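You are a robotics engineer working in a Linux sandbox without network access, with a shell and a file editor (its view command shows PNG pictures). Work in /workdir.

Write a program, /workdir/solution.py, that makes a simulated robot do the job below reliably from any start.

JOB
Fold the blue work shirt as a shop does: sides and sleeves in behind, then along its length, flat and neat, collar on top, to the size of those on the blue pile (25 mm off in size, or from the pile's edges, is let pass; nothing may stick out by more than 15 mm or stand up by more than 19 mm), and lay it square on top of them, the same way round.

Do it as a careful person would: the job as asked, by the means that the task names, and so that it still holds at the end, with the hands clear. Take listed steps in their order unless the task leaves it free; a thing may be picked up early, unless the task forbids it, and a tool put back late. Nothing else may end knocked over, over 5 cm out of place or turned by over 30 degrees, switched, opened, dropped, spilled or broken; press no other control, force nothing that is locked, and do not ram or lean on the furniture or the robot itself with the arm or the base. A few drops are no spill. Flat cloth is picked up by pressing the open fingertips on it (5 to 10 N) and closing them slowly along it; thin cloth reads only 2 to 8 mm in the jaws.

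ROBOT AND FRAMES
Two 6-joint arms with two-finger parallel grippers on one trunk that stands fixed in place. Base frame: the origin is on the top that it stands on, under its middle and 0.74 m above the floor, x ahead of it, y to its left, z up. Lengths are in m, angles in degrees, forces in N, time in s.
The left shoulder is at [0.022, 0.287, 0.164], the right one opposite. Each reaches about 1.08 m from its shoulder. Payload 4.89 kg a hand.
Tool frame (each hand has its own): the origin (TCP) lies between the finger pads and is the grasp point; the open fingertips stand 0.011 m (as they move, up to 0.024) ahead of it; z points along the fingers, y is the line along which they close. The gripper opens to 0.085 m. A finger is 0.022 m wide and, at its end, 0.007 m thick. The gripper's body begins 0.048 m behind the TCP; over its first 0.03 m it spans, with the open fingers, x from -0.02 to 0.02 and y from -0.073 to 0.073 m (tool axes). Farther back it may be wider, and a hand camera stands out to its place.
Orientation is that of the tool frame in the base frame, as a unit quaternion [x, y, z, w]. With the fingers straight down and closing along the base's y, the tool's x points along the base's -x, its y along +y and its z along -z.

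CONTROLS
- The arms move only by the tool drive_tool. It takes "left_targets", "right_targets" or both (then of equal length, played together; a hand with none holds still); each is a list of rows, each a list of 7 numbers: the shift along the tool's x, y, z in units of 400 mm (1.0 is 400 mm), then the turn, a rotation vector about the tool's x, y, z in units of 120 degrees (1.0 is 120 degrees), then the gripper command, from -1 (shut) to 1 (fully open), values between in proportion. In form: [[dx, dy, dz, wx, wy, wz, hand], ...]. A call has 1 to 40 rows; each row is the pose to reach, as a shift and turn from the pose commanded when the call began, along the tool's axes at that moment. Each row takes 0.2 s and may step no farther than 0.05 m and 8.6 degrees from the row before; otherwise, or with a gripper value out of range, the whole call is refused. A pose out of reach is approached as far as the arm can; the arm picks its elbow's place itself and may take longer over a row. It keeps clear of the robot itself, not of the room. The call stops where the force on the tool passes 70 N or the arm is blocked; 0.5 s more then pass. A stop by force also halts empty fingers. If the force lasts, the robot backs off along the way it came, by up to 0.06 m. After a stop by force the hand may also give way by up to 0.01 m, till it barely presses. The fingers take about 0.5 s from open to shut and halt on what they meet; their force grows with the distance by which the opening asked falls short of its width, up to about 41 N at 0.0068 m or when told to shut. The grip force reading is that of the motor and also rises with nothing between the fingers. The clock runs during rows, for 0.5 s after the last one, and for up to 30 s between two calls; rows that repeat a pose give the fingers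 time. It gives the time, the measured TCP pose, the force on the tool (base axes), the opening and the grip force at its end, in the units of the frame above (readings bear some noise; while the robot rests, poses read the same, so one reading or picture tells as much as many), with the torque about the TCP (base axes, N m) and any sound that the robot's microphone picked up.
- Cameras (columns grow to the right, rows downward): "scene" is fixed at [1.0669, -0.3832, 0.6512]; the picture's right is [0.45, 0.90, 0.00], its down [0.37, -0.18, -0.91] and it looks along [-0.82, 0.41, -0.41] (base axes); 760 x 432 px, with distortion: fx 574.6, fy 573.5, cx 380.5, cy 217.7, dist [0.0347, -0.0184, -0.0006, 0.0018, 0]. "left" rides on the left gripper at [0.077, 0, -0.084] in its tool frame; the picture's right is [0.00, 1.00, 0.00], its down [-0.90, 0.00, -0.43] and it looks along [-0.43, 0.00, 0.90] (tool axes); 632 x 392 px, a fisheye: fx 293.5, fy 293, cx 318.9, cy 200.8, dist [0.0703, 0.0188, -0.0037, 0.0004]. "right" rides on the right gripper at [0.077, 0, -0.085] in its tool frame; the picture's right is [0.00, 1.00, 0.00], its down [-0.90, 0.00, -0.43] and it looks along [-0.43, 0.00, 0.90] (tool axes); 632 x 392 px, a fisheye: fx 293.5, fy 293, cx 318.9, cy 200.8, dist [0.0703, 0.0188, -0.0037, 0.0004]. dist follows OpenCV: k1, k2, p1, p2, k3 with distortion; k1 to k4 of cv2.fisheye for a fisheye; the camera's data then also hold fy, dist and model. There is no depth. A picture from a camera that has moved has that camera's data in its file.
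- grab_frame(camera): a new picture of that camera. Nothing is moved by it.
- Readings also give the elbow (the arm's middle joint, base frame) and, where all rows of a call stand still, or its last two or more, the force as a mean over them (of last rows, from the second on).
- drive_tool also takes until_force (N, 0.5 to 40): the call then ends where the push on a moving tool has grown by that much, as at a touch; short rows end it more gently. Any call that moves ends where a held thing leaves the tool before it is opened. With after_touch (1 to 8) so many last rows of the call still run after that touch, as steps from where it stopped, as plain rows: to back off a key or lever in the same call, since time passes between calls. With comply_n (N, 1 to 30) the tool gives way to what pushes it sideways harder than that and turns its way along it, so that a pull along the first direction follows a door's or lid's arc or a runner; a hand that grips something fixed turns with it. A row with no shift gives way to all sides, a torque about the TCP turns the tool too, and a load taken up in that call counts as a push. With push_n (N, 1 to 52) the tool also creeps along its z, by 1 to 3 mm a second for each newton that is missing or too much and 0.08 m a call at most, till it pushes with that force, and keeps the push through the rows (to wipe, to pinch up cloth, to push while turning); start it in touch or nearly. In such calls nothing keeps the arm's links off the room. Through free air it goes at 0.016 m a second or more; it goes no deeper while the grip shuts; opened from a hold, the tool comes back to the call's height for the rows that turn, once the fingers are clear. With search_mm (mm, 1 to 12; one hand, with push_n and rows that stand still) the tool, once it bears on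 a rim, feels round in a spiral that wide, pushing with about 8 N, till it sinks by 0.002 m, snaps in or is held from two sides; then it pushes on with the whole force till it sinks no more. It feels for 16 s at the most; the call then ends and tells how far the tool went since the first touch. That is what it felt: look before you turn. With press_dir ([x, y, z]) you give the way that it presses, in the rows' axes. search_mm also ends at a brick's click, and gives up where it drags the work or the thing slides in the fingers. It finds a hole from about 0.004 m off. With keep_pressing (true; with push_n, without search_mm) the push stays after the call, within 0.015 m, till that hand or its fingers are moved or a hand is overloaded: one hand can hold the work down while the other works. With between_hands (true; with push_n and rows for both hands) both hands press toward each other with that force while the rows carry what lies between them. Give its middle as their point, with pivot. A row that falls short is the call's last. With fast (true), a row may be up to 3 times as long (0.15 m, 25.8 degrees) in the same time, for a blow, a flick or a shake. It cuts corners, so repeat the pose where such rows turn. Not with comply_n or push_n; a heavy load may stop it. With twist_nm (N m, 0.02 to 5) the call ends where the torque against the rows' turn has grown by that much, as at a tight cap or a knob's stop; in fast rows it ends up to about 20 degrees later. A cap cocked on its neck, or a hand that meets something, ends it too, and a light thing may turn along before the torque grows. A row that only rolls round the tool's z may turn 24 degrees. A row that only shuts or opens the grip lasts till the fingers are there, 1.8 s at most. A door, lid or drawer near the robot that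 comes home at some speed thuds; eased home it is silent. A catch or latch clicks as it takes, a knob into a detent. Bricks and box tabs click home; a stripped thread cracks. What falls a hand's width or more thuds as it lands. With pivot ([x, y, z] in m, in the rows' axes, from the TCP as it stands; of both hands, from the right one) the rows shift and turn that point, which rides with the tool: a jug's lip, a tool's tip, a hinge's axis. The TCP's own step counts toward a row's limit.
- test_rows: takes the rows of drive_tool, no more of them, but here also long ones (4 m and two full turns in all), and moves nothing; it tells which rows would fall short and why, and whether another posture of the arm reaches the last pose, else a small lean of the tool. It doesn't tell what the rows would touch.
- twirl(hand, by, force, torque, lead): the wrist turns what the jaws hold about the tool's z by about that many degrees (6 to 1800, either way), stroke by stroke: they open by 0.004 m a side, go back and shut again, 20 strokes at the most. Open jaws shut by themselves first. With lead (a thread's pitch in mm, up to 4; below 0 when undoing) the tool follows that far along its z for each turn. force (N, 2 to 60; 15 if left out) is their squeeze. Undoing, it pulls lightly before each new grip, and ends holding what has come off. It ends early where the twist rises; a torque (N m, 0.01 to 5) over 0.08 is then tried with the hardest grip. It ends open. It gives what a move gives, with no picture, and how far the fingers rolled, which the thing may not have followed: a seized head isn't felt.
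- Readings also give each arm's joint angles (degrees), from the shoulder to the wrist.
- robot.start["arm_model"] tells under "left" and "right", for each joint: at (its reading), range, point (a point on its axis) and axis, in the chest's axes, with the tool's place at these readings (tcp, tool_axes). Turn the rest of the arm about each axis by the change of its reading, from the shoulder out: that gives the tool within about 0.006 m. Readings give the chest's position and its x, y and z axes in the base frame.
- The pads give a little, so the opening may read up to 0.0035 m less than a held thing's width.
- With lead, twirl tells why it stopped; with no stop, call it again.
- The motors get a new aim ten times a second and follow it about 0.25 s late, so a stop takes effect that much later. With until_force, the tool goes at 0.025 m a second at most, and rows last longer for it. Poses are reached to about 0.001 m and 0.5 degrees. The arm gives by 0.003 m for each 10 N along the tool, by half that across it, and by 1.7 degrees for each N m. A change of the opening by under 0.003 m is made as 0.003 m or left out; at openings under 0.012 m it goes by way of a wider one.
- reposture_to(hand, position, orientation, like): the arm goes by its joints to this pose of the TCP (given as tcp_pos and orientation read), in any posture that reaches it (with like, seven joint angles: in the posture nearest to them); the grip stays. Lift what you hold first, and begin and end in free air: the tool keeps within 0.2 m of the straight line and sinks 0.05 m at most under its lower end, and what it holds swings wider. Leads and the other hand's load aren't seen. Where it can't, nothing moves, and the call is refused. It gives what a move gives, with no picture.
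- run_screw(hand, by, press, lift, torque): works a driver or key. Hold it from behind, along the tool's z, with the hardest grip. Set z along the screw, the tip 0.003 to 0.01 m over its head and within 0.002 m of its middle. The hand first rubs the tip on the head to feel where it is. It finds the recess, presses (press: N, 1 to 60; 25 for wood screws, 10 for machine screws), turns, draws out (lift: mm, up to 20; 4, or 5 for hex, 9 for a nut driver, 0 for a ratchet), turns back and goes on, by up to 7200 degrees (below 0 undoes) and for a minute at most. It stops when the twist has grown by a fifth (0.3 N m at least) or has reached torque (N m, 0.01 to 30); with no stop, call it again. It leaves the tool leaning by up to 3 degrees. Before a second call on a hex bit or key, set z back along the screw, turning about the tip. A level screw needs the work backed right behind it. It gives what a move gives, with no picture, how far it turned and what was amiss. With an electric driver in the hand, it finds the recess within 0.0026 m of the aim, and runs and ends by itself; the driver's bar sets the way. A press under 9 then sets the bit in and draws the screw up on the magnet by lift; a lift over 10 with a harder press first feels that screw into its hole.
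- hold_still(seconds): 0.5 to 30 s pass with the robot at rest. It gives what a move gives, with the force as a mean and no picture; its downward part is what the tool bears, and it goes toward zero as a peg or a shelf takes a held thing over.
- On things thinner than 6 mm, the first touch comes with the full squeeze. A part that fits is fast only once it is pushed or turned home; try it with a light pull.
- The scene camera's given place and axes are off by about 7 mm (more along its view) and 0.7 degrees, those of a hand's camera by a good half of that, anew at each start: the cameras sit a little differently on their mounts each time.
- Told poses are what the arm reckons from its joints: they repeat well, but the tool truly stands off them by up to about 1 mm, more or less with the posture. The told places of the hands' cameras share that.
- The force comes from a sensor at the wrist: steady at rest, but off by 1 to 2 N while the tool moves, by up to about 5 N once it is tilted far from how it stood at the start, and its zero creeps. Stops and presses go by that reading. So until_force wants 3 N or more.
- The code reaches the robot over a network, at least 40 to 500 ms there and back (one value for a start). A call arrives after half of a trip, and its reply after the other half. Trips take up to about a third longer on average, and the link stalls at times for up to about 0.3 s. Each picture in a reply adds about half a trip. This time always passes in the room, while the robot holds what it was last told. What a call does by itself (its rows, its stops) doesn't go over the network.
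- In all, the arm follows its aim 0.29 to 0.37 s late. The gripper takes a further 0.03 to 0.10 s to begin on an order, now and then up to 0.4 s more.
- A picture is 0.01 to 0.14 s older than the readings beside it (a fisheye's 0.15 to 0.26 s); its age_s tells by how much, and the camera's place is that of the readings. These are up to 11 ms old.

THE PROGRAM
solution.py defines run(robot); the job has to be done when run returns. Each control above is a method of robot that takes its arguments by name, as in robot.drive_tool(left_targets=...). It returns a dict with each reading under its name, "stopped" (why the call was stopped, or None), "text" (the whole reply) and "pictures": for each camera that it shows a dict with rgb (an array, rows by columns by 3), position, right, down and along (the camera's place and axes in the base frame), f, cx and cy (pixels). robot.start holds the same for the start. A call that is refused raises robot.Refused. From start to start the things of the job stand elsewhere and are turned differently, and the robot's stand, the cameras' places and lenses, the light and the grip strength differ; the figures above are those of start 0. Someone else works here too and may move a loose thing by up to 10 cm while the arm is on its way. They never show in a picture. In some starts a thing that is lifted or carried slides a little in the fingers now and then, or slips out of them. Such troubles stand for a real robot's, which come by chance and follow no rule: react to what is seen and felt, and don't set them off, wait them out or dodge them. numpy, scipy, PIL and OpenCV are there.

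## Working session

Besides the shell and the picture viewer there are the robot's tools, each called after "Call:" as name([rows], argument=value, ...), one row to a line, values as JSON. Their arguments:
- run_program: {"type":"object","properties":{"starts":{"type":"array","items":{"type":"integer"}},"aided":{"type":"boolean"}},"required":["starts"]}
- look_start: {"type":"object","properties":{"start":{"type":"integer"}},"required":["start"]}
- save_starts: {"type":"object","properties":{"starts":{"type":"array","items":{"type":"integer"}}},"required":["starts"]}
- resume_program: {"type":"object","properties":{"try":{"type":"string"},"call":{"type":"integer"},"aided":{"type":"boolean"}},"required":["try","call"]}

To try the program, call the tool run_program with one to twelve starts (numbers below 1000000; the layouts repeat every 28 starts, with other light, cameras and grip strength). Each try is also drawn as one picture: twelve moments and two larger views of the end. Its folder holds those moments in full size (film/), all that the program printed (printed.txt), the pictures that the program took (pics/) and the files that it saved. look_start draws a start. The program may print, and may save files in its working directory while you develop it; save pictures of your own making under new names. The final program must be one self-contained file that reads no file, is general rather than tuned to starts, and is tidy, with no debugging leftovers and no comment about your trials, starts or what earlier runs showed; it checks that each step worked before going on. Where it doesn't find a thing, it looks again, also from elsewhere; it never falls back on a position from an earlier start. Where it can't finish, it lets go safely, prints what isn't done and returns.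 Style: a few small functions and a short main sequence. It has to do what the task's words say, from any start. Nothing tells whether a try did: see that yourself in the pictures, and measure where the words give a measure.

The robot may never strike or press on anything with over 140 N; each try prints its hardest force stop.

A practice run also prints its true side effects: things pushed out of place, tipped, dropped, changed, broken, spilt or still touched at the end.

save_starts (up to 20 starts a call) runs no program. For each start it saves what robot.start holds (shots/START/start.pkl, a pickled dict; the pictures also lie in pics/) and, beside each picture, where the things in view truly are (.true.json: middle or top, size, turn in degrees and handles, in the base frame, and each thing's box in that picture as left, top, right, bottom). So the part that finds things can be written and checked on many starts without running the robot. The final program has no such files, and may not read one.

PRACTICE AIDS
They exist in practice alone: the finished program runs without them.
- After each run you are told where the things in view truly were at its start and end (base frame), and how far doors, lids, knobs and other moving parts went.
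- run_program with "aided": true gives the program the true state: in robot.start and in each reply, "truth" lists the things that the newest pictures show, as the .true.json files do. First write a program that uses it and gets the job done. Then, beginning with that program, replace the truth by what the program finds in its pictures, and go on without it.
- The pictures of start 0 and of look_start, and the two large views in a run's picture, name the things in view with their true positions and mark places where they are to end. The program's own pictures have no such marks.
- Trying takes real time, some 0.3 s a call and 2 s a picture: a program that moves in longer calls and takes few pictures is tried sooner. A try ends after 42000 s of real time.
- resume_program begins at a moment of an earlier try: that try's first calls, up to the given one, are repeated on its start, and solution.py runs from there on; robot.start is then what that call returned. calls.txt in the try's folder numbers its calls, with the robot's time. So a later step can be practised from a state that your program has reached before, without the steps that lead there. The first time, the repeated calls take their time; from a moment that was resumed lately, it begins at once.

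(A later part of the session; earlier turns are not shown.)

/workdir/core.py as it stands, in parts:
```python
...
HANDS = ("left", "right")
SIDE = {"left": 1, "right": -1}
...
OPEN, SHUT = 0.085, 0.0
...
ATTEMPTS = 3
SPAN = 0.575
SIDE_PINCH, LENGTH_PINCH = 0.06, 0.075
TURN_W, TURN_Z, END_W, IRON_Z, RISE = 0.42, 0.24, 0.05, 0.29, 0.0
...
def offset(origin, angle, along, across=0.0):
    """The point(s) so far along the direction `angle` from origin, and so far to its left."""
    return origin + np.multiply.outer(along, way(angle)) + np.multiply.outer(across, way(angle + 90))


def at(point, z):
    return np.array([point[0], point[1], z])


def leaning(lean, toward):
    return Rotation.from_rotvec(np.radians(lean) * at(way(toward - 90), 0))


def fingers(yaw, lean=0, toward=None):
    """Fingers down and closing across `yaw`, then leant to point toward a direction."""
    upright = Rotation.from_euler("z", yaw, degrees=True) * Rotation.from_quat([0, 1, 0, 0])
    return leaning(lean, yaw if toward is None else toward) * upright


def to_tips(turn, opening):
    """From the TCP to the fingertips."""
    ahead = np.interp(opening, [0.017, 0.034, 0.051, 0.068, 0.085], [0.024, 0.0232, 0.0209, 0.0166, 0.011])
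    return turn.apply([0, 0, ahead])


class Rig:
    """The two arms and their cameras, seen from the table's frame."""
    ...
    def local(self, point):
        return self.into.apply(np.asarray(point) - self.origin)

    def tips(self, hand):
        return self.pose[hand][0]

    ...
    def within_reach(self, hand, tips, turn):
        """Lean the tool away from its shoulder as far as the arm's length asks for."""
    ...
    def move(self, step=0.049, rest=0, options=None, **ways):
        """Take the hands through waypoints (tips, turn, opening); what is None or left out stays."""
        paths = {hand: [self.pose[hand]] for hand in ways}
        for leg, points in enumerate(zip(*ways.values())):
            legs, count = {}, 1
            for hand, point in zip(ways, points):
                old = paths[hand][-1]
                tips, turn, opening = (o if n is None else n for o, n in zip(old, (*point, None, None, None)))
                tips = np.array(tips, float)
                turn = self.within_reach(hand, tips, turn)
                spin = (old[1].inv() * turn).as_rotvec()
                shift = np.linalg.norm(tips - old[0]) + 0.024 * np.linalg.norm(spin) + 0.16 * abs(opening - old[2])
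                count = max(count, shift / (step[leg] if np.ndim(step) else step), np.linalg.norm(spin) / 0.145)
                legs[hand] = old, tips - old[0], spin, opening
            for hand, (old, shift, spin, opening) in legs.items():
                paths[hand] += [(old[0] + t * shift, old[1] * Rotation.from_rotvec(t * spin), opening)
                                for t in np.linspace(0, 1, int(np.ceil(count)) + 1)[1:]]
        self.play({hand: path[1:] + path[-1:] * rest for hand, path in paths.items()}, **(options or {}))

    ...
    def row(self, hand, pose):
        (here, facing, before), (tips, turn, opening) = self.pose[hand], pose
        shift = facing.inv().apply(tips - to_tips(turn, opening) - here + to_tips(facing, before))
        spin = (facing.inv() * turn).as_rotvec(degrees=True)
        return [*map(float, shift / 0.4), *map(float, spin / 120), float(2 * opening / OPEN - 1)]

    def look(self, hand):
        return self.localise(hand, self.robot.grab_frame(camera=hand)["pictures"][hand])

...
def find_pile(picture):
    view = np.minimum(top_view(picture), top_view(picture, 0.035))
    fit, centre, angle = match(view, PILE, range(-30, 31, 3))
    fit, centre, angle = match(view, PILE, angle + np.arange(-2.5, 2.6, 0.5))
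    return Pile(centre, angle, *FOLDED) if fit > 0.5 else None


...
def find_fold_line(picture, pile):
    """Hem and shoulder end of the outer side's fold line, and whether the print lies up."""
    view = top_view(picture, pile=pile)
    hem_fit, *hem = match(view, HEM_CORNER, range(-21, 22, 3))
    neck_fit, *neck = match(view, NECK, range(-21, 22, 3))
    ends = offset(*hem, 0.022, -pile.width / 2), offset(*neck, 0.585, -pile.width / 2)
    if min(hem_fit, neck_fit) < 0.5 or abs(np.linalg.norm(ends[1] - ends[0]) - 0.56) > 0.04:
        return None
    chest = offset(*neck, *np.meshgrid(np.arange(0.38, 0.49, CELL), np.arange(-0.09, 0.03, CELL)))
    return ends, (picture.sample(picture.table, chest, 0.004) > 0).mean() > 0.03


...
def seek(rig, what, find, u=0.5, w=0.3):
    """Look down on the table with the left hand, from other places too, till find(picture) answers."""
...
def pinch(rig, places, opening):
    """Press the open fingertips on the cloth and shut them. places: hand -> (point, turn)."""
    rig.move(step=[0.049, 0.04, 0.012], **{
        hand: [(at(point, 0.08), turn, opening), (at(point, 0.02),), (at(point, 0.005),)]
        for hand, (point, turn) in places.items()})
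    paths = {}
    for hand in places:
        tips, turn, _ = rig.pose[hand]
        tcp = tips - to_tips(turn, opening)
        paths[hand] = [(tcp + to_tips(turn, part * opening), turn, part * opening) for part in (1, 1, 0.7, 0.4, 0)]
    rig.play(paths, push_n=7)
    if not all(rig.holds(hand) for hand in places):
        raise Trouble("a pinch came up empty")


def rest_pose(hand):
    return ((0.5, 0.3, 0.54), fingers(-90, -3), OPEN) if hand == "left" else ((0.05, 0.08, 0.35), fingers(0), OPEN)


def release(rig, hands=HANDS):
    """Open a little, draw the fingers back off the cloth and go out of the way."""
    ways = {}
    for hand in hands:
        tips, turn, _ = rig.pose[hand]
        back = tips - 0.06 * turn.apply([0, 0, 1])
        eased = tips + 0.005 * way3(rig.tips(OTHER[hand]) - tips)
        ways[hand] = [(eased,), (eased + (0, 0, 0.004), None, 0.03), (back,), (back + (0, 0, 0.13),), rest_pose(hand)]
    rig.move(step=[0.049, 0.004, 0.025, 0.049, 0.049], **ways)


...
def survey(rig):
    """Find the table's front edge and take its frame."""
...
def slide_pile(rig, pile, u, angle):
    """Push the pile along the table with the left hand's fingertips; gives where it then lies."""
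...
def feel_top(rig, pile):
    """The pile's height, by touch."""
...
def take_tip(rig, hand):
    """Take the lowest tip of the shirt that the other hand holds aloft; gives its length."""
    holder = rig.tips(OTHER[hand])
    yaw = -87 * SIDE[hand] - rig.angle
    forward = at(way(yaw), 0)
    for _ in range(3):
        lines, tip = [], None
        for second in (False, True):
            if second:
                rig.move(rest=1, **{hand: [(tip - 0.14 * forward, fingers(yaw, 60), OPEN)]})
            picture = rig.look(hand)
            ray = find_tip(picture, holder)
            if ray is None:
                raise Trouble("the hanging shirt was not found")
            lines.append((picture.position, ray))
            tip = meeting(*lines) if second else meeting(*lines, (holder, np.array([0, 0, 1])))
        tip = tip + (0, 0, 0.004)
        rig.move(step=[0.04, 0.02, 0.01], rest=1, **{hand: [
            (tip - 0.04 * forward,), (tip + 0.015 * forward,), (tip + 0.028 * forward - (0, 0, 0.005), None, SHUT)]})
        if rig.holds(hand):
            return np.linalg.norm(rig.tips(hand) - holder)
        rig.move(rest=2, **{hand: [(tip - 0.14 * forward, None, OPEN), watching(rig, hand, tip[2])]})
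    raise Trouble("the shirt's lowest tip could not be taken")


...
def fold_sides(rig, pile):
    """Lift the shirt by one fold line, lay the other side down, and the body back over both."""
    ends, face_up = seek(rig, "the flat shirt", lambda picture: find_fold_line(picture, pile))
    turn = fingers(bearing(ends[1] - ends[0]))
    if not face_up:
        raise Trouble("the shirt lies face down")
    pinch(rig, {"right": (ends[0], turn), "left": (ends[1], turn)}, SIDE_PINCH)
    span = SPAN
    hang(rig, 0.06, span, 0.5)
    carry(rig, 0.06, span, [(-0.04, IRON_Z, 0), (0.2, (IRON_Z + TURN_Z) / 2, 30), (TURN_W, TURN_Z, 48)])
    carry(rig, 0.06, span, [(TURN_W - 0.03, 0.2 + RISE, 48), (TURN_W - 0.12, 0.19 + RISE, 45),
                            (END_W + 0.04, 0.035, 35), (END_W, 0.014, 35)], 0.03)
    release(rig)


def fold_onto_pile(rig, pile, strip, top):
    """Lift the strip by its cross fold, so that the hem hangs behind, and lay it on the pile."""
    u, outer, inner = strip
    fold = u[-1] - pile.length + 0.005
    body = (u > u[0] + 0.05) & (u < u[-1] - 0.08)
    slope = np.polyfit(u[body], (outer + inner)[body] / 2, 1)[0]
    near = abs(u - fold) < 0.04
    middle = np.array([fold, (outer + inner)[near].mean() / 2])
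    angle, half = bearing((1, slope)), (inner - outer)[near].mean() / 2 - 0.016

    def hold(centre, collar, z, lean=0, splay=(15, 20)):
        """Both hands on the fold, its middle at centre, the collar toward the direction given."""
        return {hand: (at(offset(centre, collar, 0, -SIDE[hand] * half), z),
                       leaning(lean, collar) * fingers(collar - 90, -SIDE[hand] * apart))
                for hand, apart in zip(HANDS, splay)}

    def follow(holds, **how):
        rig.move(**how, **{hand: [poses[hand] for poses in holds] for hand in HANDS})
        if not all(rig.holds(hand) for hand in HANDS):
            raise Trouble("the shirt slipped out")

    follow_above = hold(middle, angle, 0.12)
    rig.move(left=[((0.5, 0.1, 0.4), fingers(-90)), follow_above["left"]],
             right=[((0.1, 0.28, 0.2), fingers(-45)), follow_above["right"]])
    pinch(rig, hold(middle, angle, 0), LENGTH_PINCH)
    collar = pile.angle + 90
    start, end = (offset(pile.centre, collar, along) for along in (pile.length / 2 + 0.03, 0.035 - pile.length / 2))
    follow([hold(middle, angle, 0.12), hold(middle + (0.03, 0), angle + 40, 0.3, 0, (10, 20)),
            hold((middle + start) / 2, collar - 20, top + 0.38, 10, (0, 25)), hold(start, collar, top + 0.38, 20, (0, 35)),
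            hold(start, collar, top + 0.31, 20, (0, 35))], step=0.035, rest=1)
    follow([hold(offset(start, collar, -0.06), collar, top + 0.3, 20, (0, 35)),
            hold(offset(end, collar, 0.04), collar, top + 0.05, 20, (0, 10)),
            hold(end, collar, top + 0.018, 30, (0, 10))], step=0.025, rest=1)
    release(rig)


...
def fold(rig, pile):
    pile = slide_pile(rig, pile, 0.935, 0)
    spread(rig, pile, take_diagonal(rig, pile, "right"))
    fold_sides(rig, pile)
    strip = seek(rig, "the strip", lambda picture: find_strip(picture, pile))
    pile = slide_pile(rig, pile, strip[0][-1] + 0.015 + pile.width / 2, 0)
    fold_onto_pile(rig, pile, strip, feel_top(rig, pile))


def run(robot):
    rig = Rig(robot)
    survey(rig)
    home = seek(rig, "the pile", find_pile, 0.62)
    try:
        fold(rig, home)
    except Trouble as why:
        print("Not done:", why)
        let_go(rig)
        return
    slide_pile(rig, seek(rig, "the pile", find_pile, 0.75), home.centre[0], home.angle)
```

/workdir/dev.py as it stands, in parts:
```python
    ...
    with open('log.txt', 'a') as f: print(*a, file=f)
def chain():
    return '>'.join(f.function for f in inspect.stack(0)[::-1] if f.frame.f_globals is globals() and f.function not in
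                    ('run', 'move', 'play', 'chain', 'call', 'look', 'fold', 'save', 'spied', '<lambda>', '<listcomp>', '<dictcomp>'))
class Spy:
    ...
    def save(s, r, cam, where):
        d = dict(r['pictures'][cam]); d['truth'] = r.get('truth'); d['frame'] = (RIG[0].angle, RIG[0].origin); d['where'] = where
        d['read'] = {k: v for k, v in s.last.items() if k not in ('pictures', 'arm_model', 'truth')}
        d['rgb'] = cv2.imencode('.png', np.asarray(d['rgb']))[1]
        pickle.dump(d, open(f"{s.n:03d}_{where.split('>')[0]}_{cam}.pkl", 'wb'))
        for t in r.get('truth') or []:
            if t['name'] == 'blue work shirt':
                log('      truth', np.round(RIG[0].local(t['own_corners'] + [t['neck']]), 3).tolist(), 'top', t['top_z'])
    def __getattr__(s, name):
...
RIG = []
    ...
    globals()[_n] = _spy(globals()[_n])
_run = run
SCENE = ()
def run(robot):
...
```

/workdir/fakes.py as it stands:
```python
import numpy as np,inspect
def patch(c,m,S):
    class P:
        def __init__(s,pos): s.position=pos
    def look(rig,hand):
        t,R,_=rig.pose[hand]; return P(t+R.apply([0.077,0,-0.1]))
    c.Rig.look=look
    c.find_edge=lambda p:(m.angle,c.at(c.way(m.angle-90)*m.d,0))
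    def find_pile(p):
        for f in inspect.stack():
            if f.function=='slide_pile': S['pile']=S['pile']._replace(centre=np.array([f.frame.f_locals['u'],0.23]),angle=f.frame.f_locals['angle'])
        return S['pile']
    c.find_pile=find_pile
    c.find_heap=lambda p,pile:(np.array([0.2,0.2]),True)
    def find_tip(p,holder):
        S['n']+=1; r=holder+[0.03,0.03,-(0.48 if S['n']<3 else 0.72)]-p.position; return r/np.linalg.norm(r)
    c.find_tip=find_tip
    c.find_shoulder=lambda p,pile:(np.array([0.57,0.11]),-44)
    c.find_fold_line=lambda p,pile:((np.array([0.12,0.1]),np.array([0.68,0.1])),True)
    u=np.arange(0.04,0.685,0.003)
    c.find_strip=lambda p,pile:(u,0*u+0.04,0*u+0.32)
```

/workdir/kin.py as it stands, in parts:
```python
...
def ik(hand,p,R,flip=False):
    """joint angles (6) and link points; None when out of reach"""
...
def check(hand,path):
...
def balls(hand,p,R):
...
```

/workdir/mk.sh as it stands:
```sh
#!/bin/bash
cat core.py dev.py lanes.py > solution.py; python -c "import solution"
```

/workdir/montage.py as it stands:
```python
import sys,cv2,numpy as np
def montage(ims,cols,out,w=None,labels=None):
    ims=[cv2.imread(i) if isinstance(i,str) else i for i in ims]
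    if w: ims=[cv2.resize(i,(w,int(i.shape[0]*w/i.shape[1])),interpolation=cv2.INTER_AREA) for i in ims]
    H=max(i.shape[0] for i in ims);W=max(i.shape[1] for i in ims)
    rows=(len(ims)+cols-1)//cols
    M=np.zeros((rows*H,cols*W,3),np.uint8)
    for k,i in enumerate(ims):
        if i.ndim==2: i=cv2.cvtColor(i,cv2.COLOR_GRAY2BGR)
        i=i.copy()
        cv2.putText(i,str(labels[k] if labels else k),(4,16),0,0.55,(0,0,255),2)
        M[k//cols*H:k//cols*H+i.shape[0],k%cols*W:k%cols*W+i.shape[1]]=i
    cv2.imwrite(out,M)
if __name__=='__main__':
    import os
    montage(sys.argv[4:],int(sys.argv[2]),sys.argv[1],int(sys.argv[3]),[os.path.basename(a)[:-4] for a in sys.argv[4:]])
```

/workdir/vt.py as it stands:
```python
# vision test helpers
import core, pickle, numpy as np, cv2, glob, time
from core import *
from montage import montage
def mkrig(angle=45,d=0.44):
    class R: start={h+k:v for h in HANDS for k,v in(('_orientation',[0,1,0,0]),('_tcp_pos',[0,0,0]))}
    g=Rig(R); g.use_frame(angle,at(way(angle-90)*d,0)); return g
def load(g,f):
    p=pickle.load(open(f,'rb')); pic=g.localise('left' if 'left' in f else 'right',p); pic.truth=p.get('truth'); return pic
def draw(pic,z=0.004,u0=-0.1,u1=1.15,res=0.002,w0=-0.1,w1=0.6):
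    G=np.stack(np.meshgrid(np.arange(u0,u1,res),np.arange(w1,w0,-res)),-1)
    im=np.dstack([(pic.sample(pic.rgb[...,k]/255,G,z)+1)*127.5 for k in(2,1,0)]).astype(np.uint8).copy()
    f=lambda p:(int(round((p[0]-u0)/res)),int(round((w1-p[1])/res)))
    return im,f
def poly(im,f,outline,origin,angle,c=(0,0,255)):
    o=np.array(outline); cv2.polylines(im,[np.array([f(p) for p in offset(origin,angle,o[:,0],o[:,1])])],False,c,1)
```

```bash
cd /workdir; cat > ed.py <<'E'
s=open('/workdir/core.py').read()
def rep(a,b):
    global s
    assert s.count(a)==1,(a,s.count(a)); s=s.replace(a,b)
def between(a,b,new):
    global s
    i=s.index(a); j=s.index(b,i+1) if b else len(s); s=s[:i]+new+s[j:]
def done(): open('/workdir/core.py','w').write(s)
E
python - <<'E'
from ed import *
rep("""old[1] * Rotation.from_rotvec(t * spin), opening)
""","""old[1] * Rotation.from_rotvec(t * spin),
                                 old[2] * (1 - t) + t * opening)
""")
rep(" + 0.16 * abs(opening - old[2])"," + 0.34 * abs(opening - old[2])")
rep("rig.move(step=[0.049, 0.004, 0.025, 0.049, 0.049], **ways)","rig.move(step=[0.049, 0.008, 0.025, 0.049, 0.049], **ways)")
rep("rig.move(step=[0.04, 0.02, 0.01], rest=1","rig.move(step=[0.04, 0.02, 0.022], rest=1")
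rep("span = SPAN","span = np.linalg.norm(ends[1] - ends[0]) + STRETCH")
rep("SPAN = 0.575","STRETCH, CROSS, CLOSE = 0.025, 0.006, (1, 1, 0.5, 0)")
rep("for part in (1, 1, 0.7, 0.4, 0)]","for part in CLOSE]")
rep("- 0.56) > 0.04","- 0.58) > 0.04")
rep("(inner - outer)[near].mean() / 2 - 0.016","max(0.113, (inner - outer)[near].mean() / 2 - 0.016)")
rep("splay=(15, 20)","splay=(17, 23)")
rep("""    collar = pile.angle + 90
""","""    half += CROSS
    collar = pile.angle + 90
""")
rep("0.3, 0, (10, 20))","0.3, 0, (10, 23))")
rep("""    fold_onto_pile(rig, pile, strip, feel_top(rig, pile))
""","""    fold_onto_pile(rig, pile, strip, feel_top(rig, pile))
    return pile
""")
rep("        fold(rig, home)","        pile = fold(rig, home)")
rep("""slide_pile(rig, seek(rig, "the pile", find_pile, 0.75), home""","slide_pile(rig, pile, home")
rep("if fit > 0.5 else None","if fit > 0.3 else None")
rep("SIDE_PINCH, LENGTH_PINCH = 0.06, 0.075","SIDE_PINCH, LENGTH_PINCH = 0.065, 0.075")
done()
E
python - <<'E'
s=open('/workdir/dev.py').read()
s=s.replace("_run = run\n","""_fop = fold_onto_pile
def packet(rig, pile):
    rig.move(left=[(at(pile.centre + (0, 0.03), 0.36), fingers(-90, -15), OPEN)],
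             right=[((pile.centre[0] - 0.3, pile.centre[1], 0.095), fingers(0, 60), OPEN)])
    rig.look('left'); rig.look('right')
    rig.move(right=[(rig.tips('right') + (-0.05, 0, 0.05),), rest_pose('right')])
def fold_onto_pile(rig, pile, *a):
    _fop(rig, pile, *a); packet(rig, pile)
_run = run
""")
s=s.replace("'fold', 'save'","'fold', 'save'").replace("def chain():\n    return '>'.join(f.function","def chain():\n    return 'packet' if any(f.function == 'packet' for f in inspect.stack(0)) else '>'.join(f.function")
s=s.replace("'top', t['top_z'])","'top', t['top_z'], *(['corners', np.round(RIG[0].local(t['corners']), 3).tolist()] if where == 'packet' else []))")
open('/workdir/dev.py','w').write(s)
E
cat > lanes.py <<'E'
COMMON = dict(SCENE=('carry',))
LANES = {
    85: dict(STRETCH=0.015, CROSS=0.004),
    86: dict(STRETCH=0.025, CROSS=0.008),
    87: dict(STRETCH=0.035, CROSS=0.012, LENGTH_PINCH=0.06),
    88: dict(STRETCH=0.045, CROSS=0.008, LENGTH_PINCH=0.085),
    91: dict(STRETCH=0.025, CROSS=0.012, TURN_W=0.39, TURN_Z=0.28, IRON_Z=0.3, RISE=0.04),
    95: dict(STRETCH=0.035, CROSS=0.004, TURN_W=0.44, TURN_Z=0.2, IRON_Z=0.24),
}
E
sed -i 's/np.array(\[0.68,0.1\])/np.array([0.7,0.1])/; s/u=np.arange(0.04,0.685,0.003)/u=np.arange(0.04,0.73,0.003)/' fakes.py; python mock.py 1 6 11; ./mk.sh
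```

```text
BAD fold:611>fold_onto_pile:586>follow:575 right [(34, 'reach'), (35, 'reach')] 5 of 40
NEAR fold:611>fold_onto_pile:586>follow:575 {'arms': (0.001, 8)} of 40
start 1 calls 49 time 170 {'survey': 5, 'seek': 1, 'fold>slide_pile': 24, 'fold>take_diagonal': 31, 'fold>spread': 33, 'fold>fold_sides': 25, 'fold>seek': 1, 'fold>feel_top': 8, 'fold>fold_onto_pile': 29, 'slide_pile': 10, 'slide_pile>seek': 3}
NEAR fold:607>spread:533>lay_out:539>carry:382 {'pole right': (0.015, 21)} of 22
NEAR fold:607>spread:533>lay_out:540>release:377 {'pole right': (0.018, 3)} of 21
BAD fold:611>fold_onto_pile:586>follow:575 right [(33, 'reach'), (34, 'reach')] 7 of 39
NEAR fold:611>fold_onto_pile:586>follow:575 {'arms': (0.0, 9)} of 39
BAD fold:611>fold_onto_pile:589>follow:575 right [(0, 'reach'), (1, 'reach')] 4 of 28
start 6 calls 48 time 168 {'survey': 4, 'seek': 1, 'fold>slide_pile': 24, 'fold>take_diagonal': 31, 'fold>spread': 32, 'fold>fold_sides': 25, 'fold>seek': 1, 'fold>feel_top': 8, 'fold>fold_onto_pile': 28, 'slide_pile': 10, 'slide_pile>seek': 3}
NEAR fold:611>fold_onto_pile:586>follow:575 {'arms': (-0.01, 8)} of 36
start 11 calls 48 time 167 {'survey': 4, 'seek': 1, 'fold>slide_pile': 24, 'fold>take_diagonal': 31, 'fold>spread': 33, 'fold>fold_sides': 25, 'fold>seek': 1, 'fold>feel_top': 8, 'fold>fold_onto_pile': 27, 'slide_pile': 10, 'slide_pile>seek': 3}
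```

```bash
cd /workdir; cat > t6.py <<'E'
from vt import *
import kin,itertools
G={d:mkrig(45,d) for d in(0.39,0.495)}
def clr(centre,collar,z,lean,splay,half=0.125,info=False):
    out=[]
    for d,g in G.items():
        B=[]
        for hand,apart in zip(HANDS,splay):
            tips=at(offset(np.array(centre),collar,0,-SIDE[hand]*half),z); t0=leaning(lean,collar)*fingers(collar-90,-SIDE[hand]*apart)
            turn=g.within_reach(hand,tips,t0)
            p=g.into.inv().apply(tips-to_tips(turn,0))+g.origin; R=g.into.inv()*turn
            if kin.check(hand,[(p,R)]): return -1
            B.append(kin.balls(hand,p,R))
            if info: print(d,hand,'extra lean',round(np.degrees((turn*t0.inv()).magnitude())),end='; ')
        a,b=B; M=np.linalg.norm(a[:,None,:3]-b[None,:,:3],axis=2)-a[:,None,3]-b[None,:,3]; out.append(M.min())
    return round(float(min(out)),3)
if __name__=='__main__':
  for z in(0.0,0.12,0.25,0.38):
    for collar in(0,20,40):
      for c in((0.3,0.18),(0.3,0.1),(0.4,0.18)):
        r=sorted([(clr(c,collar,z,l,(a,b)),l,a,b) for l in(0,20) for a in(5,17) for b in(10,23,35)])[::-1]
        print(z,collar,c,r[:3],clr(c,collar,z,0,(17,23)))
E
python t6.py
```

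```text
0.0 0 (0.3, 0.18) [(0.047, 20, 17, 10), (0.044, 0, 17, 23), (0.043, 20, 17, 23)] 0.044
0.0 0 (0.3, 0.1) [(0.074, 20, 5, 35), (0.068, 0, 5, 35), (0.05, 20, 17, 10)] 0.033
0.0 0 (0.4, 0.18) [(0.056, 20, 17, 23), (0.047, 20, 5, 35), (0.047, 0, 17, 23)] 0.047
0.0 20 (0.3, 0.18) [(0.108, 20, 17, 10), (0.095, 20, 5, 23), (0.079, 20, 17, 23)] 0.034
0.0 20 (0.3, 0.1) [(0.119, 20, 5, 23), (0.108, 20, 5, 35), (0.099, 20, 5, 10)] 0.057
0.0 20 (0.4, 0.18) [(0.085, 20, 17, 10), (0.068, 20, 5, 23), (0.067, 0, 17, 10)] 0.031
0.0 40 (0.3, 0.18) [(0.163, 20, 17, 10), (0.163, 20, 5, 23), (0.16, 20, 5, 35)] 0.09
0.0 40 (0.3, 0.1) [(0.179, 20, 5, 35), (0.17, 20, 17, 35), (0.163, 20, 5, 23)] 0.13
0.0 40 (0.4, 0.18) [(0.131, 20, 5, 10), (0.13, 20, 17, 10), (0.123, 20, 5, 23)] 0.051
0.12 0 (0.3, 0.18) [(0.044, 20, 17, 10), (0.03, 20, 5, 23), (0.029, 0, 5, 23)] 0.012
0.12 0 (0.3, 0.1) [(0.044, 20, 5, 23), (0.03, 20, 5, 35), (0.026, 0, 5, 35)] -0.04
0.12 0 (0.4, 0.18) [(0.033, 20, 5, 23), (0.028, 20, 17, 23), (0.026, 20, 5, 35)] 0.008
0.12 20 (0.3, 0.18) [(0.077, 20, 5, 23), (0.072, 20, 5, 10), (0.071, 20, 17, 10)] 0.008
0.12 20 (0.3, 0.1) [(0.099, 20, 5, 10), (0.08, 0, 5, 10), (0.071, 20, 5, 23)] -0.004
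0.12 20 (0.4, 0.18) [(0.065, 20, 5, 10), (0.049, 0, 5, 10), (0.048, 20, 5, 23)] 0.002
0.12 40 (0.3, 0.18) [(0.154, 20, 5, 23), (0.148, 20, 17, 10), (0.142, 20, 5, 35)] 0.077
0.12 40 (0.3, 0.1) [(0.158, 20, 5, 23), (0.156, 20, 5, 35), (0.138, 20, 5, 10)] 0.105
0.12 40 (0.4, 0.18) [(0.131, 20, 5, 10), (0.105, 20, 17, 10), (0.105, 20, 5, 23)] 0.03
0.25 0 (0.3, 0.18) [(0.018, 20, 5, 23), (0.008, 20, 17, 10), (-0.008, 20, 5, 10)] -0.041
0.25 0 (0.3, 0.1) [(0.013, 20, 5, 10), (0.009, 20, 5, 23), (0.008, 20, 17, 10)] -0.038
0.25 0 (0.4, 0.18) [(-0.008, 20, 5, 35), (-0.012, 20, 5, 10), (-0.016, 20, 17, 10)] -0.068
0.25 20 (0.3, 0.18) [(0.072, 20, 5, 10), (0.054, 0, 5, 10), (0.052, 20, 5, 23)] -0.026
0.25 20 (0.3, 0.1) [(0.077, 0, 5, 10), (0.069, 20, 5, 10), (0.049, 20, 5, 23)] -0.024
0.25 20 (0.4, 0.18) [(0.065, 20, 5, 10), (0.023, 20, 5, 23), (0.022, 0, 5, 10)] -0.051
0.25 40 (0.3, 0.18) [(0.14, 20, 5, 23), (0.138, 20, 5, 10), (0.129, 20, 5, 35)] 0.065
0.25 40 (0.3, 0.1) [(0.135, 20, 5, 23), (0.135, 20, 5, 10), (0.132, 0, 5, 10)] 0.078
0.25 40 (0.4, 0.18) [(0.121, 20, 5, 10), (0.092, 0, 5, 10), (0.089, 20, 5, 23)] 0.009
0.38 0 (0.3, 0.18) [(0.005, 20, 17, 10), (0.002, 20, 5, 23), (-0.008, 20, 5, 10)] -0.019
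0.38 0 (0.3, 0.1) [(0.005, 20, 5, 10), (0.003, 20, 17, 10), (0.0, 20, 5, 23)] -0.011
0.38 0 (0.4, 0.18) [(-0.03, 20, 5, 10), (-0.04, 20, 17, 10), (-0.041, 20, 5, 23)] -0.077
0.38 20 (0.3, 0.18) [(0.046, 0, 5, 10), (0.02, 0, 5, 23), (0.016, 20, 5, 10)] -0.022
0.38 20 (0.3, 0.1) [(0.058, 0, 5, 10), (0.034, 20, 5, 10), (0.034, 0, 5, 23)] -0.008
0.38 20 (0.4, 0.18) [(0.02, 0, 5, 10), (0.015, 20, 5, 10), (0.012, 0, 5, 23)] -0.029
0.38 40 (0.3, 0.18) [(0.121, 0, 5, 10), (0.1, 20, 5, 10), (0.088, 20, 5, 23)] 0.059
0.38 40 (0.3, 0.1) [(0.121, 0, 5, 10), (0.105, 0, 5, 23), (0.099, 20, 5, 10)] 0.071
0.38 40 (0.4, 0.18) [(0.084, 0, 5, 10), (0.059, 20, 5, 10), (0.05, 20, 5, 23)] 0.005
```

```bash
cd /workdir; cat > x1.py <<'E'

import pickle,os,time
def run(robot):
    rig=Rig(robot); survey(rig); rng=np.random.default_rng(int(os.getcwd().split('start')[-1])); out=[]; U=rng.uniform
    rig.move(left=[((0.55,0.1,0.35),fingers(-60,-5),OPEN)],right=[((0.25,0.25,0.25),fingers(-50,10),OPEN)])
    def hold(centre,collar,z,lean,splay,half):
        P={}
        for hand,apart in zip(HANDS,splay):
            tips=at(offset(np.array(centre),collar,0,-SIDE[hand]*half),z)
            P[hand]=(tips,rig.within_reach(hand,tips,leaning(lean,collar)*fingers(collar-90,-SIDE[hand]*apart)),0.075 if z<0.1 else 0.0)
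        return P
    for k in range(260):
        if k%3<2:
            z=U(0,0.06) if k%3==0 else U(0.05,0.4)
            a=[(U(0.27,0.37),U(0.15,0.2)),U(-3,3)+U(0,100)*z*(k%3),z,U(0,20)*(k%3),(U(5,25),U(10,30)),U(0.11,0.135)]
            pre=hold((0.33,0.15),45,z,10,(5,20),0.14)
        else:
            a=[(U(0.74,0.86),U(0.4,0.48)),U(80,100),U(0.33,0.43),U(0,30),(U(-5,10),U(25,45)),0.13]
            pre=hold((0.6,0.2),85,0.4,20,(0,30),0.14)
        P=hold(*a)
        try: r=robot.test_rows(**{h+'_targets':[rig.row(h,pre[h]),rig.row(h,P[h])] for h in HANDS}); t=r['text'] if isinstance(r,dict) else str(r)
        except Exception as e: t='ERR '+str(e)
        out.append((a,{h:(rig.into.inv().apply(P[h][0]-to_tips(*P[h][1:]))+rig.origin,(rig.into.inv()*P[h][1]).as_quat()) for h in HANDS},t))
    pickle.dump(out,open('probe.pkl','wb'))
E
cat core.py x1.py > solution.py
```

```text
(no output)
```

Call:
run_program(starts=[6,7,11,3], aided=true)

```text
start 6: the program ran to its end; ended at 109 s after 265 calls; force stops 0; side effects: none; picture: runs/016_start6/film.png
truly, at the start (base frame, m): blue work shirt middle [0.365, 0.058, 0.045], its own corners (two of the hem, then the upper outer ends) [[0.362, 0.046, 0.055], [0.452, 0.054, 0.001], [0.385, 0.039, 0.001], [0.385, 0.182, 0.001]], the middle of its top edge [0.376, 0.095, 0.004], 13% lying open; folded blue work shirt middle [0.667, 0.428, 0.029], turned 47.0 degrees; folded blue work shirt middle [0.667, 0.437, 0.009], turned 44.0 degrees
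truly, at the end (base frame, m): blue work shirt middle [0.365, 0.058, 0.045], its own corners (two of the hem, then the upper outer ends) [[0.362, 0.046, 0.055], [0.452, 0.054, 0.001], [0.385, 0.039, 0.001], [0.385, 0.182, 0.001]], the middle of its top edge [0.376, 0.095, 0.004], 13% lying open; folded blue work shirt middle [0.667, 0.428, 0.029], turned 47.0 degrees; folded blue work shirt middle [0.667, 0.437, 0.009], turned 44.0 degrees

start 7: the program ran to its end; ended at 37 s after 265 calls; force stops 0; side effects: none; picture: runs/016_start7/film.png
truly, at the start (base frame, m): blue work shirt middle [0.273, 0.007, 0.045], its own corners (two of the hem, then the upper outer ends) [[0.265, -0.002, 0.055], [0.351, -0.029, 0.002], [0.284, -0.017, 0.001], [0.34, 0.114, 0.001]], the middle of its top edge [0.297, 0.038, 0.004], 13% lying open; folded blue work shirt middle [0.631, 0.393, 0.029], turned 50.0 degrees; folded blue work shirt middle [0.63, 0.399, 0.009], turned 47.0 degrees
truly, at the end (base frame, m): blue work shirt middle [0.273, 0.007, 0.045], its own corners (two of the hem, then the upper outer ends) [[0.265, -0.002, 0.055], [0.351, -0.029, 0.002], [0.284, -0.017, 0.001], [0.34, 0.114, 0.001]], the middle of its top edge [0.297, 0.038, 0.004], 13% lying open; folded blue work shirt middle [0.631, 0.393, 0.029], turned 50.0 degrees; folded blue work shirt middle [0.63, 0.399, 0.009], turned 47.0 degrees

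start 11: the program ran to its end; ended at 110 s after 265 calls; force stops 0; side effects: none; picture: runs/016_start11/film.png
truly, at the start (base frame, m): blue work shirt middle [0.354, -0.043, 0.045], its own corners (two of the hem, then the upper outer ends) [[0.345, -0.051, 0.055], [0.426, -0.092, 0.002], [0.361, -0.069, 0.001], [0.436, 0.052, 0.001]], the middle of its top edge [0.383, -0.018, 0.004], 13% lying open; folded blue work shirt middle [0.726, 0.349, 0.029], turned 53.0 degrees; folded blue work shirt middle [0.722, 0.352, 0.009], turned 50.0 degrees
truly, at the end (base frame, m): blue work shirt middle [0.354, -0.043, 0.045], its own corners (two of the hem, then the upper outer ends) [[0.345, -0.051, 0.055], [0.426, -0.092, 0.002], [0.361, -0.069, 0.001], [0.436, 0.052, 0.001]], the middle of its top edge [0.383, -0.018, 0.004], 13% lying open; folded blue work shirt middle [0.726, 0.349, 0.029], turned 53.0 degrees; folded blue work shirt middle [0.722, 0.352, 0.009], turned 50.0 degrees

start 3: the program ran to its end; ended at 30 s after 265 calls; force stops 0; side effects: none; picture: runs/016_start3/film.png
truly, at the start (base frame, m): blue work shirt middle [0.331, -0.038, 0.045], its own corners (two of the hem, then the upper outer ends) [[0.327, -0.049, 0.055], [0.417, -0.049, 0.002], [0.349, -0.058, 0.001], [0.363, 0.084, 0.001]], the middle of its top edge [0.345, -0.002, 0.004], 13% lying open; folded blue work shirt middle [0.59, 0.256, 0.029], turned 48.0 degrees; folded blue work shirt middle [0.59, 0.263, 0.009], turned 45.0 degrees
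truly, at the end (base frame, m): blue work shirt middle [0.331, -0.038, 0.045], its own corners (two of the hem, then the upper outer ends) [[0.327, -0.049, 0.055], [0.417, -0.049, 0.002], [0.349, -0.058, 0.001], [0.363, 0.084, 0.001]], the middle of its top edge [0.345, -0.002, 0.004], 13% lying open; folded blue work shirt middle [0.59, 0.256, 0.029], turned 48.0 degrees; folded blue work shirt middle [0.59, 0.263, 0.009], turned 45.0 degrees
```

```bash
cd /workdir; python - <<'E'
import pickle,re,collections,glob
C=collections.Counter()
for f in glob.glob('runs/016*/probe.pkl'):
    for a,P,t in pickle.load(open(f,'rb')): C[re.sub(r'\d\.\d+|\d\d+\.\d','#',t)[:420]]+=1
for k,v in C.most_common(12): print(v,repr(k))
E
```

```text
584 'every row is in reach'
120 'left hand would fall short: row 2 (row 2: the arm would meet the other arm; short by # m and # degrees; another posture of the arm reaches the last pose)\nright hand would fall short: row 2 (row 2: the arm would meet the other arm; short by # m and # degrees; another posture of the arm reaches the last pose)'
73 'left hand would fall short: row 2 (row 2: the arm would meet the other arm; short by # m and # degrees; another posture of the arm reaches the last pose)\nright hand would fall short: row 2 (row 2: the arm would meet the other arm; short by # m and # degrees; no clear posture reaches the last pose from here; it does with the tool turned by [#, -#, #] degrees about the base axes)'
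49 'right hand would fall short: row 2 (row 2: the arm would meet the other arm; short by # m and # degrees; no clear posture reaches the last pose from here; it does with the tool turned by [#, -#, #] degrees about the base axes)'
37 'right hand would fall short: row 2 (row 2: the arm would meet the other arm; short by # m and # degrees; another posture of the arm reaches the last pose)'
33 'left hand would fall short: row 2 (row 2: the arm would meet the other arm; short by # m and # degrees; another posture of the arm reaches the last pose)\nright hand would fall short: row 2 (row 2: the arm would meet the other arm; short by # m and # degrees; no clear posture reaches the last pose from here)'
26 'right hand would fall short: row 2 (row 2: the arm would meet the other arm; short by # m and # degrees; no clear posture reaches the last pose from here; it does with the tool turned by [#, #, #] degrees about the base axes)'
23 'left hand would fall short: row 2 (row 2: the arm would meet the other arm; short by # m and # degrees; another posture of the arm reaches the last pose)'
21 'left hand would fall short: row 2 (row 2: the arm would meet the other arm; short by # m and # degrees; another posture of the arm reaches the last pose)\nright hand would fall short: row 2 (row 2: the arm would meet the other arm; short by # m and # degrees; no clear posture reaches the last pose from here; it does with the tool turned by [#, #, #] degrees about the base axes)'
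20 'left hand would fall short: row 2 (row 2: the arm would meet the other arm; short by # m and # degrees; another posture of the arm reaches the last pose)\nright hand would fall short: row 2 (row 2: the arm would meet the other arm; short by # m and # degrees; no clear posture reaches the last pose from here; it does with the tool turned by [-#, #, -#] degrees about the base axes)'
12 'right hand would fall short: row 2 (row 2: the arm would meet the other arm; short by # m and # degrees; no clear posture reaches the last pose from here; it does with the tool turned by [-#, #, -#] degrees about the base axes)'
9 'left hand would fall short: row 2 (row 2: the arm would meet the other arm; short by # m and # degrees; another posture of the arm reaches the last pose)\nright hand would fall short: row 2 (row 2: the arm would meet the other arm; short by # m and # degrees; no clear posture reaches the last pose from here; it does with the tool turned by [#, -#, -#] degrees about the base axes)'
```

```bash
cd /workdir; cat >> kin.py <<'E'
E
python - <<'E'
s=open('/workdir/kin.py').read()
s=s.replace("if __name__=='__main__':","""NAMES=['shoulder','ujoint','upper','elbow','fore','w1','w2','w3','eef','grip','cam','fingers']
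def caps(hand,p,R):
    s=ik(hand,p,R)
    if s is None: return None
    P=s[1]; n=lambda v:v/np.linalg.norm(v)
    B=np.array([0.06,0.42*(1 if hand=='left' else -1),0.164]); l=n(P[0]-B); a=n(P[1]-P[0]); f=n(P[3]-P[2]); k=n(P[5]-P[4]); z=R.apply([0,0,1]); y=R.apply([0,1,0])
    S=[(B-[0,0,0.1],B+[0,0,0.02],.06),(P[0]-.1*l,P[0]+.02*l,.06),(P[0],P[0]+.4*a,.05),(P[2]+.02*l,P[2]+.14*l,.055),(P[2]+.01*f,P[2]+.39*f,.038),
       (P[3]-.02*l,P[3]+.12*l,.04),(P[4]-.01*k,P[4]+.11*k,.04),(P[5]-.02*z,P[5]+.06*z,.04),(P[5]+.06*z,P[5]+.1*z,.04),(P[6],P[6]+.06*z,.04),(P[9],P[9],.025),(p-0.05*z+0.04*y,p-0.05*z-0.04*y,0.02)]
    return np.array([[[*(u+t*(v-u)),r] for t in np.linspace(0,1,14)] for u,v,r in S])
def gaps(a,b):
    return (np.linalg.norm(a[:,None,:,None,:3]-b[None,:,None,:,:3],axis=4)-a[:,None,:,None,3]-b[None,:,None,:,3]).min((2,3))
if __name__=='__main__':""")
open('/workdir/kin.py','w').write(s)
E
cat > t7.py <<'E'
import pickle,glob,kin,numpy as np,collections
from scipy.spatial.transform import Rotation as Rot
X=[];Y=[];A=[]
for f in sorted(glob.glob('runs/016*/probe.pkl')):
    for a,P,t in pickle.load(open(f,'rb')):
        if 'row 1' in t: continue
        c=[kin.caps(h,P[h][0],Rot.from_quat(P[h][1])) for h in('left','right')]
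        if c[0] is None or c[1] is None: continue
        if 'short' in t and 'other arm' not in t: print(t[:150]); continue
        X.append(kin.gaps(*c)); Y.append('short' in t); A.append(a)
X=np.array(X);Y=np.array(Y); pickle.dump((X,Y,A),open('/tmp/xy.pkl','wb'))
for i in range(12):
  for j in range(12):
    if X[:,i,j].min()<0.07:
        lo=X[~Y,i,j].min(); print(kin.NAMES[i],kin.NAMES[j],'min free %.3f'%lo,'explains',(X[Y,i,j]<lo).sum())
lo=X[~Y].min(0); print('unexplained',(~(X[Y]<lo).any((1,2))).sum(),Y.sum())
E
python t7.py
```

```text
upper w1 min free 0.002 explains 14
upper w2 min free -0.046 explains 4
upper w3 min free -0.046 explains 8
upper eef min free -0.032 explains 5
upper grip min free -0.006 explains 15
upper cam min free -0.023 explains 3
upper fingers min free 0.044 explains 18
elbow fore min free 0.059 explains 1
elbow w1 min free -0.024 explains 2
elbow w2 min free -0.075 explains 0
elbow w3 min free -0.085 explains 0
elbow eef min free -0.060 explains 1
elbow grip min free -0.057 explains 0
elbow cam min free -0.010 explains 7
elbow fingers min free 0.037 explains 24
fore fore min free 0.070 explains 1
fore w1 min free 0.057 explains 1
fore w2 min free 0.012 explains 12
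fore w3 min free -0.002 explains 6
fore eef min free -0.009 explains 1
fore grip min free -0.008 explains 1
fore cam min free 0.039 explains 2
fore fingers min free 0.046 explains 1
w1 fore min free 0.003 explains 0
w1 w1 min free -0.018 explains 0
w2 fore min free -0.008 explains 0
w2 w1 min free -0.030 explains 0
unexplained 353 456
```

```bash
cd /workdir; python - <<'E'
import pickle,glob,kin,numpy as np,re
from scipy.spatial.transform import Rotation as Rot
np.set_printoptions(precision=3,suppress=True)
for f in ['runs/016_start3/probe.pkl']:
    D=pickle.load(open(f,'rb'))
    for g in range(3):
      out=[]
      for a,P,t in D[g::3][:30]:
        c=[kin.caps(h,P[h][0],Rot.from_quat(P[h][1])) for h in('left','right')]
        if c[0] is None or c[1] is None: continue
        M=kin.gaps(*c); i,j=np.unravel_index(M.argmin(),M.shape)
        out.append((round(M.min(),3),kin.NAMES[i],kin.NAMES[j],' '.join('%.2f'%x if abs(x)<1 else '%d'%x for x in np.hstack(a)),re.findall(r'(left|right) hand would fall short: (row \d).*?short by (\S+) m and (\S+)',t)))
      for o in sorted(out): print(*o)
      print()
E
```

```text
-0.009 w2 w1 0.34 0.18 -0.98 0.03 0.00 8 12 0.11 [('left', 'row 2', '0.009', '4.0'), ('right', 'row 2', '0.012', '4.0')]
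-0.001 w2 w1 0.31 0.17 -0.60 0.06 0.00 7 16 0.11 [('left', 'row 2', '0.011', '4.0'), ('right', 'row 2', '0.013', '7.0')]
0.014 w2 w1 0.33 0.20 1 0.00 0.00 7 19 0.12 [('left', 'row 2', '0.004', '2.0')]
0.014 w2 w1 0.35 0.17 -0.04 0.01 0.00 5 13 0.13 [('left', 'row 2', '0.003', '2.0')]
0.016 w2 w1 0.31 0.18 -2 0.01 0.00 9 14 0.13 []
0.036 w2 w1 0.31 0.19 -0.03 0.02 0.00 8 18 0.13 []
0.037 w2 w1 0.35 0.17 -1 0.02 0.00 6 29 0.11 []
0.039 w2 w1 0.30 0.17 -1 0.02 0.00 9 24 0.12 []
0.039 w2 w1 0.32 0.19 -0.64 0.03 0.00 9 24 0.12 []
0.042 w2 w1 0.29 0.19 0.49 0.01 0.00 14 13 0.13 []
0.043 upper w2 0.32 0.18 -2 0.05 0.00 24 24 0.12 []
0.043 w2 w1 0.32 0.19 -2 0.04 0.00 6 23 0.13 []
0.046 w2 w1 0.30 0.19 1 0.04 0.00 10 21 0.12 []
0.051 fore w3 0.36 0.16 -0.51 0.03 0.00 24 12 0.12 []
0.053 w2 w1 0.28 0.16 -1 0.02 0.00 10 19 0.13 []
0.055 w2 w1 0.29 0.18 2 0.03 0.00 18 16 0.11 []
0.057 w2 w1 0.28 0.18 -1 0.03 0.00 16 17 0.13 []
0.057 w2 w1 0.32 0.17 -1 0.02 0.00 17 21 0.11 []
0.058 w2 w1 0.30 0.16 -2 0.04 0.00 6 28 0.13 []
0.059 upper w2 0.36 0.16 0.87 0.02 0.00 19 28 0.12 []
0.064 upper w2 0.34 0.18 1 0.02 0.00 14 27 0.13 []
0.064 w2 w1 0.32 0.15 0.22 0.05 0.00 17 17 0.12 []
0.066 upper w2 0.32 0.18 -1 0.02 0.00 15 26 0.13 []
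0.067 w2 w1 0.35 0.18 0.40 0.02 0.00 17 16 0.13 []
0.069 upper w2 0.35 0.17 -2 0.00 0.00 23 13 0.13 []
0.07 w2 w1 0.29 0.16 2 0.03 0.00 22 14 0.11 []
0.071 upper w2 0.37 0.15 -2 0.05 0.00 13 22 0.13 []
0.075 w2 w1 0.34 0.19 -0.23 0.02 0.00 21 16 0.12 []
0.077 w2 w1 0.35 0.17 -0.39 0.00 0.00 22 14 0.12 []
0.078 w2 w1 0.32 0.18 0.20 0.00 0.00 17 22 0.12 []

-0.047 elbow w2 0.37 0.15 18 0.25 13 16 23 0.13 [('left', 'row 2', '0.015', '11.0'), ('right', 'row 2', '0.043', '12.0')]
-0.037 elbow w3 0.37 0.20 1 0.20 16 23 22 0.13 [('left', 'row 2', '0.038', '26.0'), ('right', 'row 2', '0.101', '28.0')]
-0.028 elbow w3 0.30 0.17 17 0.19 2 23 10 0.13 [('left', 'row 2', '0.035', '13.0'), ('right', 'row 2', '0.024', '11.0')]
-0.012 elbow cam 0.34 0.16 27 0.39 1 18 17 0.12 [('left', 'row 2', '0.005', '4.0'), ('right', 'row 2', '0.026', '8.0')]
-0.012 elbow w3 0.37 0.16 5 0.35 12 14 26 0.12 [('left', 'row 2', '0.009', '7.0'), ('right', 'row 2', '0.047', '14.0')]
-0.012 upper w3 0.33 0.16 10 0.12 4 21 23 0.13 [('left', 'row 2', '0.037', '19.0'), ('right', 'row 2', '0.03', '11.0')]
-0.0 elbow w3 0.32 0.17 5 0.26 8 17 16 0.12 [('left', 'row 2', '0.011', '4.0'), ('right', 'row 2', '0.023', '10.0')]
0.002 upper w3 0.29 0.19 13 0.18 10 15 29 0.12 [('left', 'row 2', '0.037', '10.0'), ('right', 'row 2', '0.028', '13.0')]
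0.007 upper w3 0.32 0.15 2 0.10 0.79 24 20 0.13 [('left', 'row 2', '0.045', '18.0'), ('right', 'row 2', '0.014', '6.0')]
0.012 elbow w3 0.31 0.19 0.99 0.20 10 13 23 0.12 [('right', 'row 2', '0.043', '19.0')]
0.015 upper w3 0.34 0.20 3 0.13 8 22 20 0.12 [('left', 'row 2', '0.038', '19.0'), ('right', 'row 2', '0.045', '14.0')]
0.016 elbow w3 0.31 0.16 13 0.17 7 15 17 0.12 [('left', 'row 2', '0.033', '12.0'), ('right', 'row 2', '0.01', '4.0')]
0.021 fore w3 0.37 0.19 0.95 0.17 9 16 16 0.12 [('right', 'row 2', '0.066', '19.0')]
0.021 w2 w1 0.33 0.15 1 0.11 9 8 10 0.12 []
0.022 elbow w3 0.28 0.16 16 0.25 13 11 27 0.11 [('right', 'row 2', '0.004', '3.0')]
0.023 upper w3 0.31 0.18 4 0.09 14 24 15 0.13 [('left', 'row 2', '0.017', '6.0'), ('right', 'row 2', '0.009', '4.0')]
0.026 elbow w3 0.30 0.15 13 0.35 4 8 15 0.13 [('left', 'row 2', '0.019', '6.0'), ('right', 'row 2', '0.012', '7.0')]
0.028 elbow w3 0.36 0.17 5 0.18 9 6 20 0.13 [('right', 'row 2', '0.048', '14.0')]
0.028 upper w3 0.29 0.17 3 0.07 11 23 24 0.12 []
0.029 upper w3 0.33 0.20 3 0.11 12 22 14 0.12 [('left', 'row 2', '0.007', '3.0'), ('right', 'row 2', '0.009', '3.0')]
0.033 w2 w1 0.29 0.17 5 0.28 5 8 18 0.11 []
0.034 upper w3 0.35 0.20 3 0.10 10 21 24 0.11 []
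0.04 elbow cam 0.28 0.18 25 0.36 18 15 10 0.11 []
0.041 elbow eef 0.36 0.19 27 0.36 19 12 20 0.11 []
0.046 upper w3 0.30 0.19 2 0.05 2 17 17 0.13 []
0.052 w2 w1 0.28 0.18 1 0.08 12 16 14 0.12 []
0.054 w2 w1 0.37 0.20 2 0.07 5 16 14 0.12 []
0.057 upper w3 0.29 0.19 8 0.12 18 9 27 0.11 []
0.059 upper w3 0.29 0.19 -1 0.06 10 19 21 0.11 []
0.06 elbow w2 0.28 0.19 31 0.30 2 7 27 0.12 []

-0.052 elbow w2 0.75 0.46 81 0.39 3 5 40 0.13 [('right', 'row 2', '0.096', '6.0')]
-0.036 elbow w3 0.78 0.46 80 0.37 20 4 41 0.13 [('right', 'row 2', '0.096', '4.0')]
-0.036 elbow w3 0.82 0.42 80 0.43 8 -0.29 42 0.13 [('left', 'row 2', '0.049', '2.0'), ('right', 'row 2', '0.094', '8.0')]
-0.029 elbow w2 0.83 0.47 82 0.38 4 -2 35 0.13 [('right', 'row 2', '0.104', '8.0')]
-0.029 upper w2 0.85 0.46 80 0.39 1 -4 41 0.13 [('right', 'row 2', '0.123', '13.0')]
-0.022 elbow w3 0.77 0.46 86 0.35 0.07 -1 43 0.13 [('right', 'row 2', '0.077', '6.0')]
-0.015 elbow w2 0.79 0.47 84 0.40 12 -1 39 0.13 [('right', 'row 2', '0.066', '3.0')]
-0.006 elbow w2 0.82 0.47 84 0.39 1 -4 26 0.13 [('right', 'row 2', '0.067', '4.0')]
0.002 elbow w3 0.76 0.47 84 0.34 8 0.10 29 0.13 [('right', 'row 2', '0.058', '1.0')]
0.003 elbow w2 0.79 0.44 82 0.38 8 -3 33 0.13 [('right', 'row 2', '0.05', '2.0')]
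0.006 elbow eef 0.74 0.47 88 0.40 15 9 28 0.13 [('left', 'row 2', '0.01', '0.0'), ('right', 'row 2', '0.042', '1.0')]
0.008 elbow eef 0.82 0.44 91 0.40 9 5 37 0.13 [('left', 'row 2', '0.036', '1.0'), ('right', 'row 2', '0.042', '3.0')]
0.01 elbow w3 0.77 0.47 89 0.40 23 4 39 0.13 [('left', 'row 2', '0.032', '1.0'), ('right', 'row 2', '0.036', '1.0')]
0.011 elbow w3 0.83 0.46 89 0.39 20 0.30 38 0.13 [('left', 'row 2', '0.026', '0.0'), ('right', 'row 2', '0.026', '1.0')]
0.018 elbow w3 0.82 0.45 90 0.39 5 2 27 0.13 [('right', 'row 2', '0.03', '2.0')]
0.024 elbow grip 0.81 0.46 98 0.41 22 7 41 0.13 [('left', 'row 2', '0.05', '2.0')]
0.024 elbow grip 0.84 0.43 95 0.42 3 7 32 0.13 [('left', 'row 2', '0.036', '2.0'), ('right', 'row 2', '0.01', '1.0')]
0.042 elbow grip 0.86 0.45 92 0.43 23 6 26 0.13 []
0.043 elbow grip 0.85 0.44 96 0.41 27 2 37 0.13 []
0.044 elbow w2 0.80 0.44 81 0.37 27 -3 27 0.13 []
0.048 elbow w3 0.78 0.41 84 0.39 21 -0.56 31 0.13 []
0.05 elbow w3 0.77 0.43 93 0.35 14 4 39 0.13 []
0.051 elbow w3 0.81 0.45 98 0.43 1 0.70 25 0.13 []
0.052 elbow grip 0.75 0.41 91 0.40 18 6 30 0.13 []
0.055 elbow w3 0.76 0.45 94 0.34 8 -2 37 0.13 []
0.061 elbow grip 0.75 0.46 97 0.41 21 4 26 0.13 []
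0.072 elbow eef 0.74 0.43 93 0.42 15 -2 36 0.13 []
0.086 elbow eef 0.85 0.44 96 0.35 26 -3 29 0.13 []
0.086 elbow w2 0.75 0.43 95 0.37 13 0.02 26 0.13 []
0.111 elbow w2 0.74 0.43 99 0.40 12 -2 27 0.13 []
```

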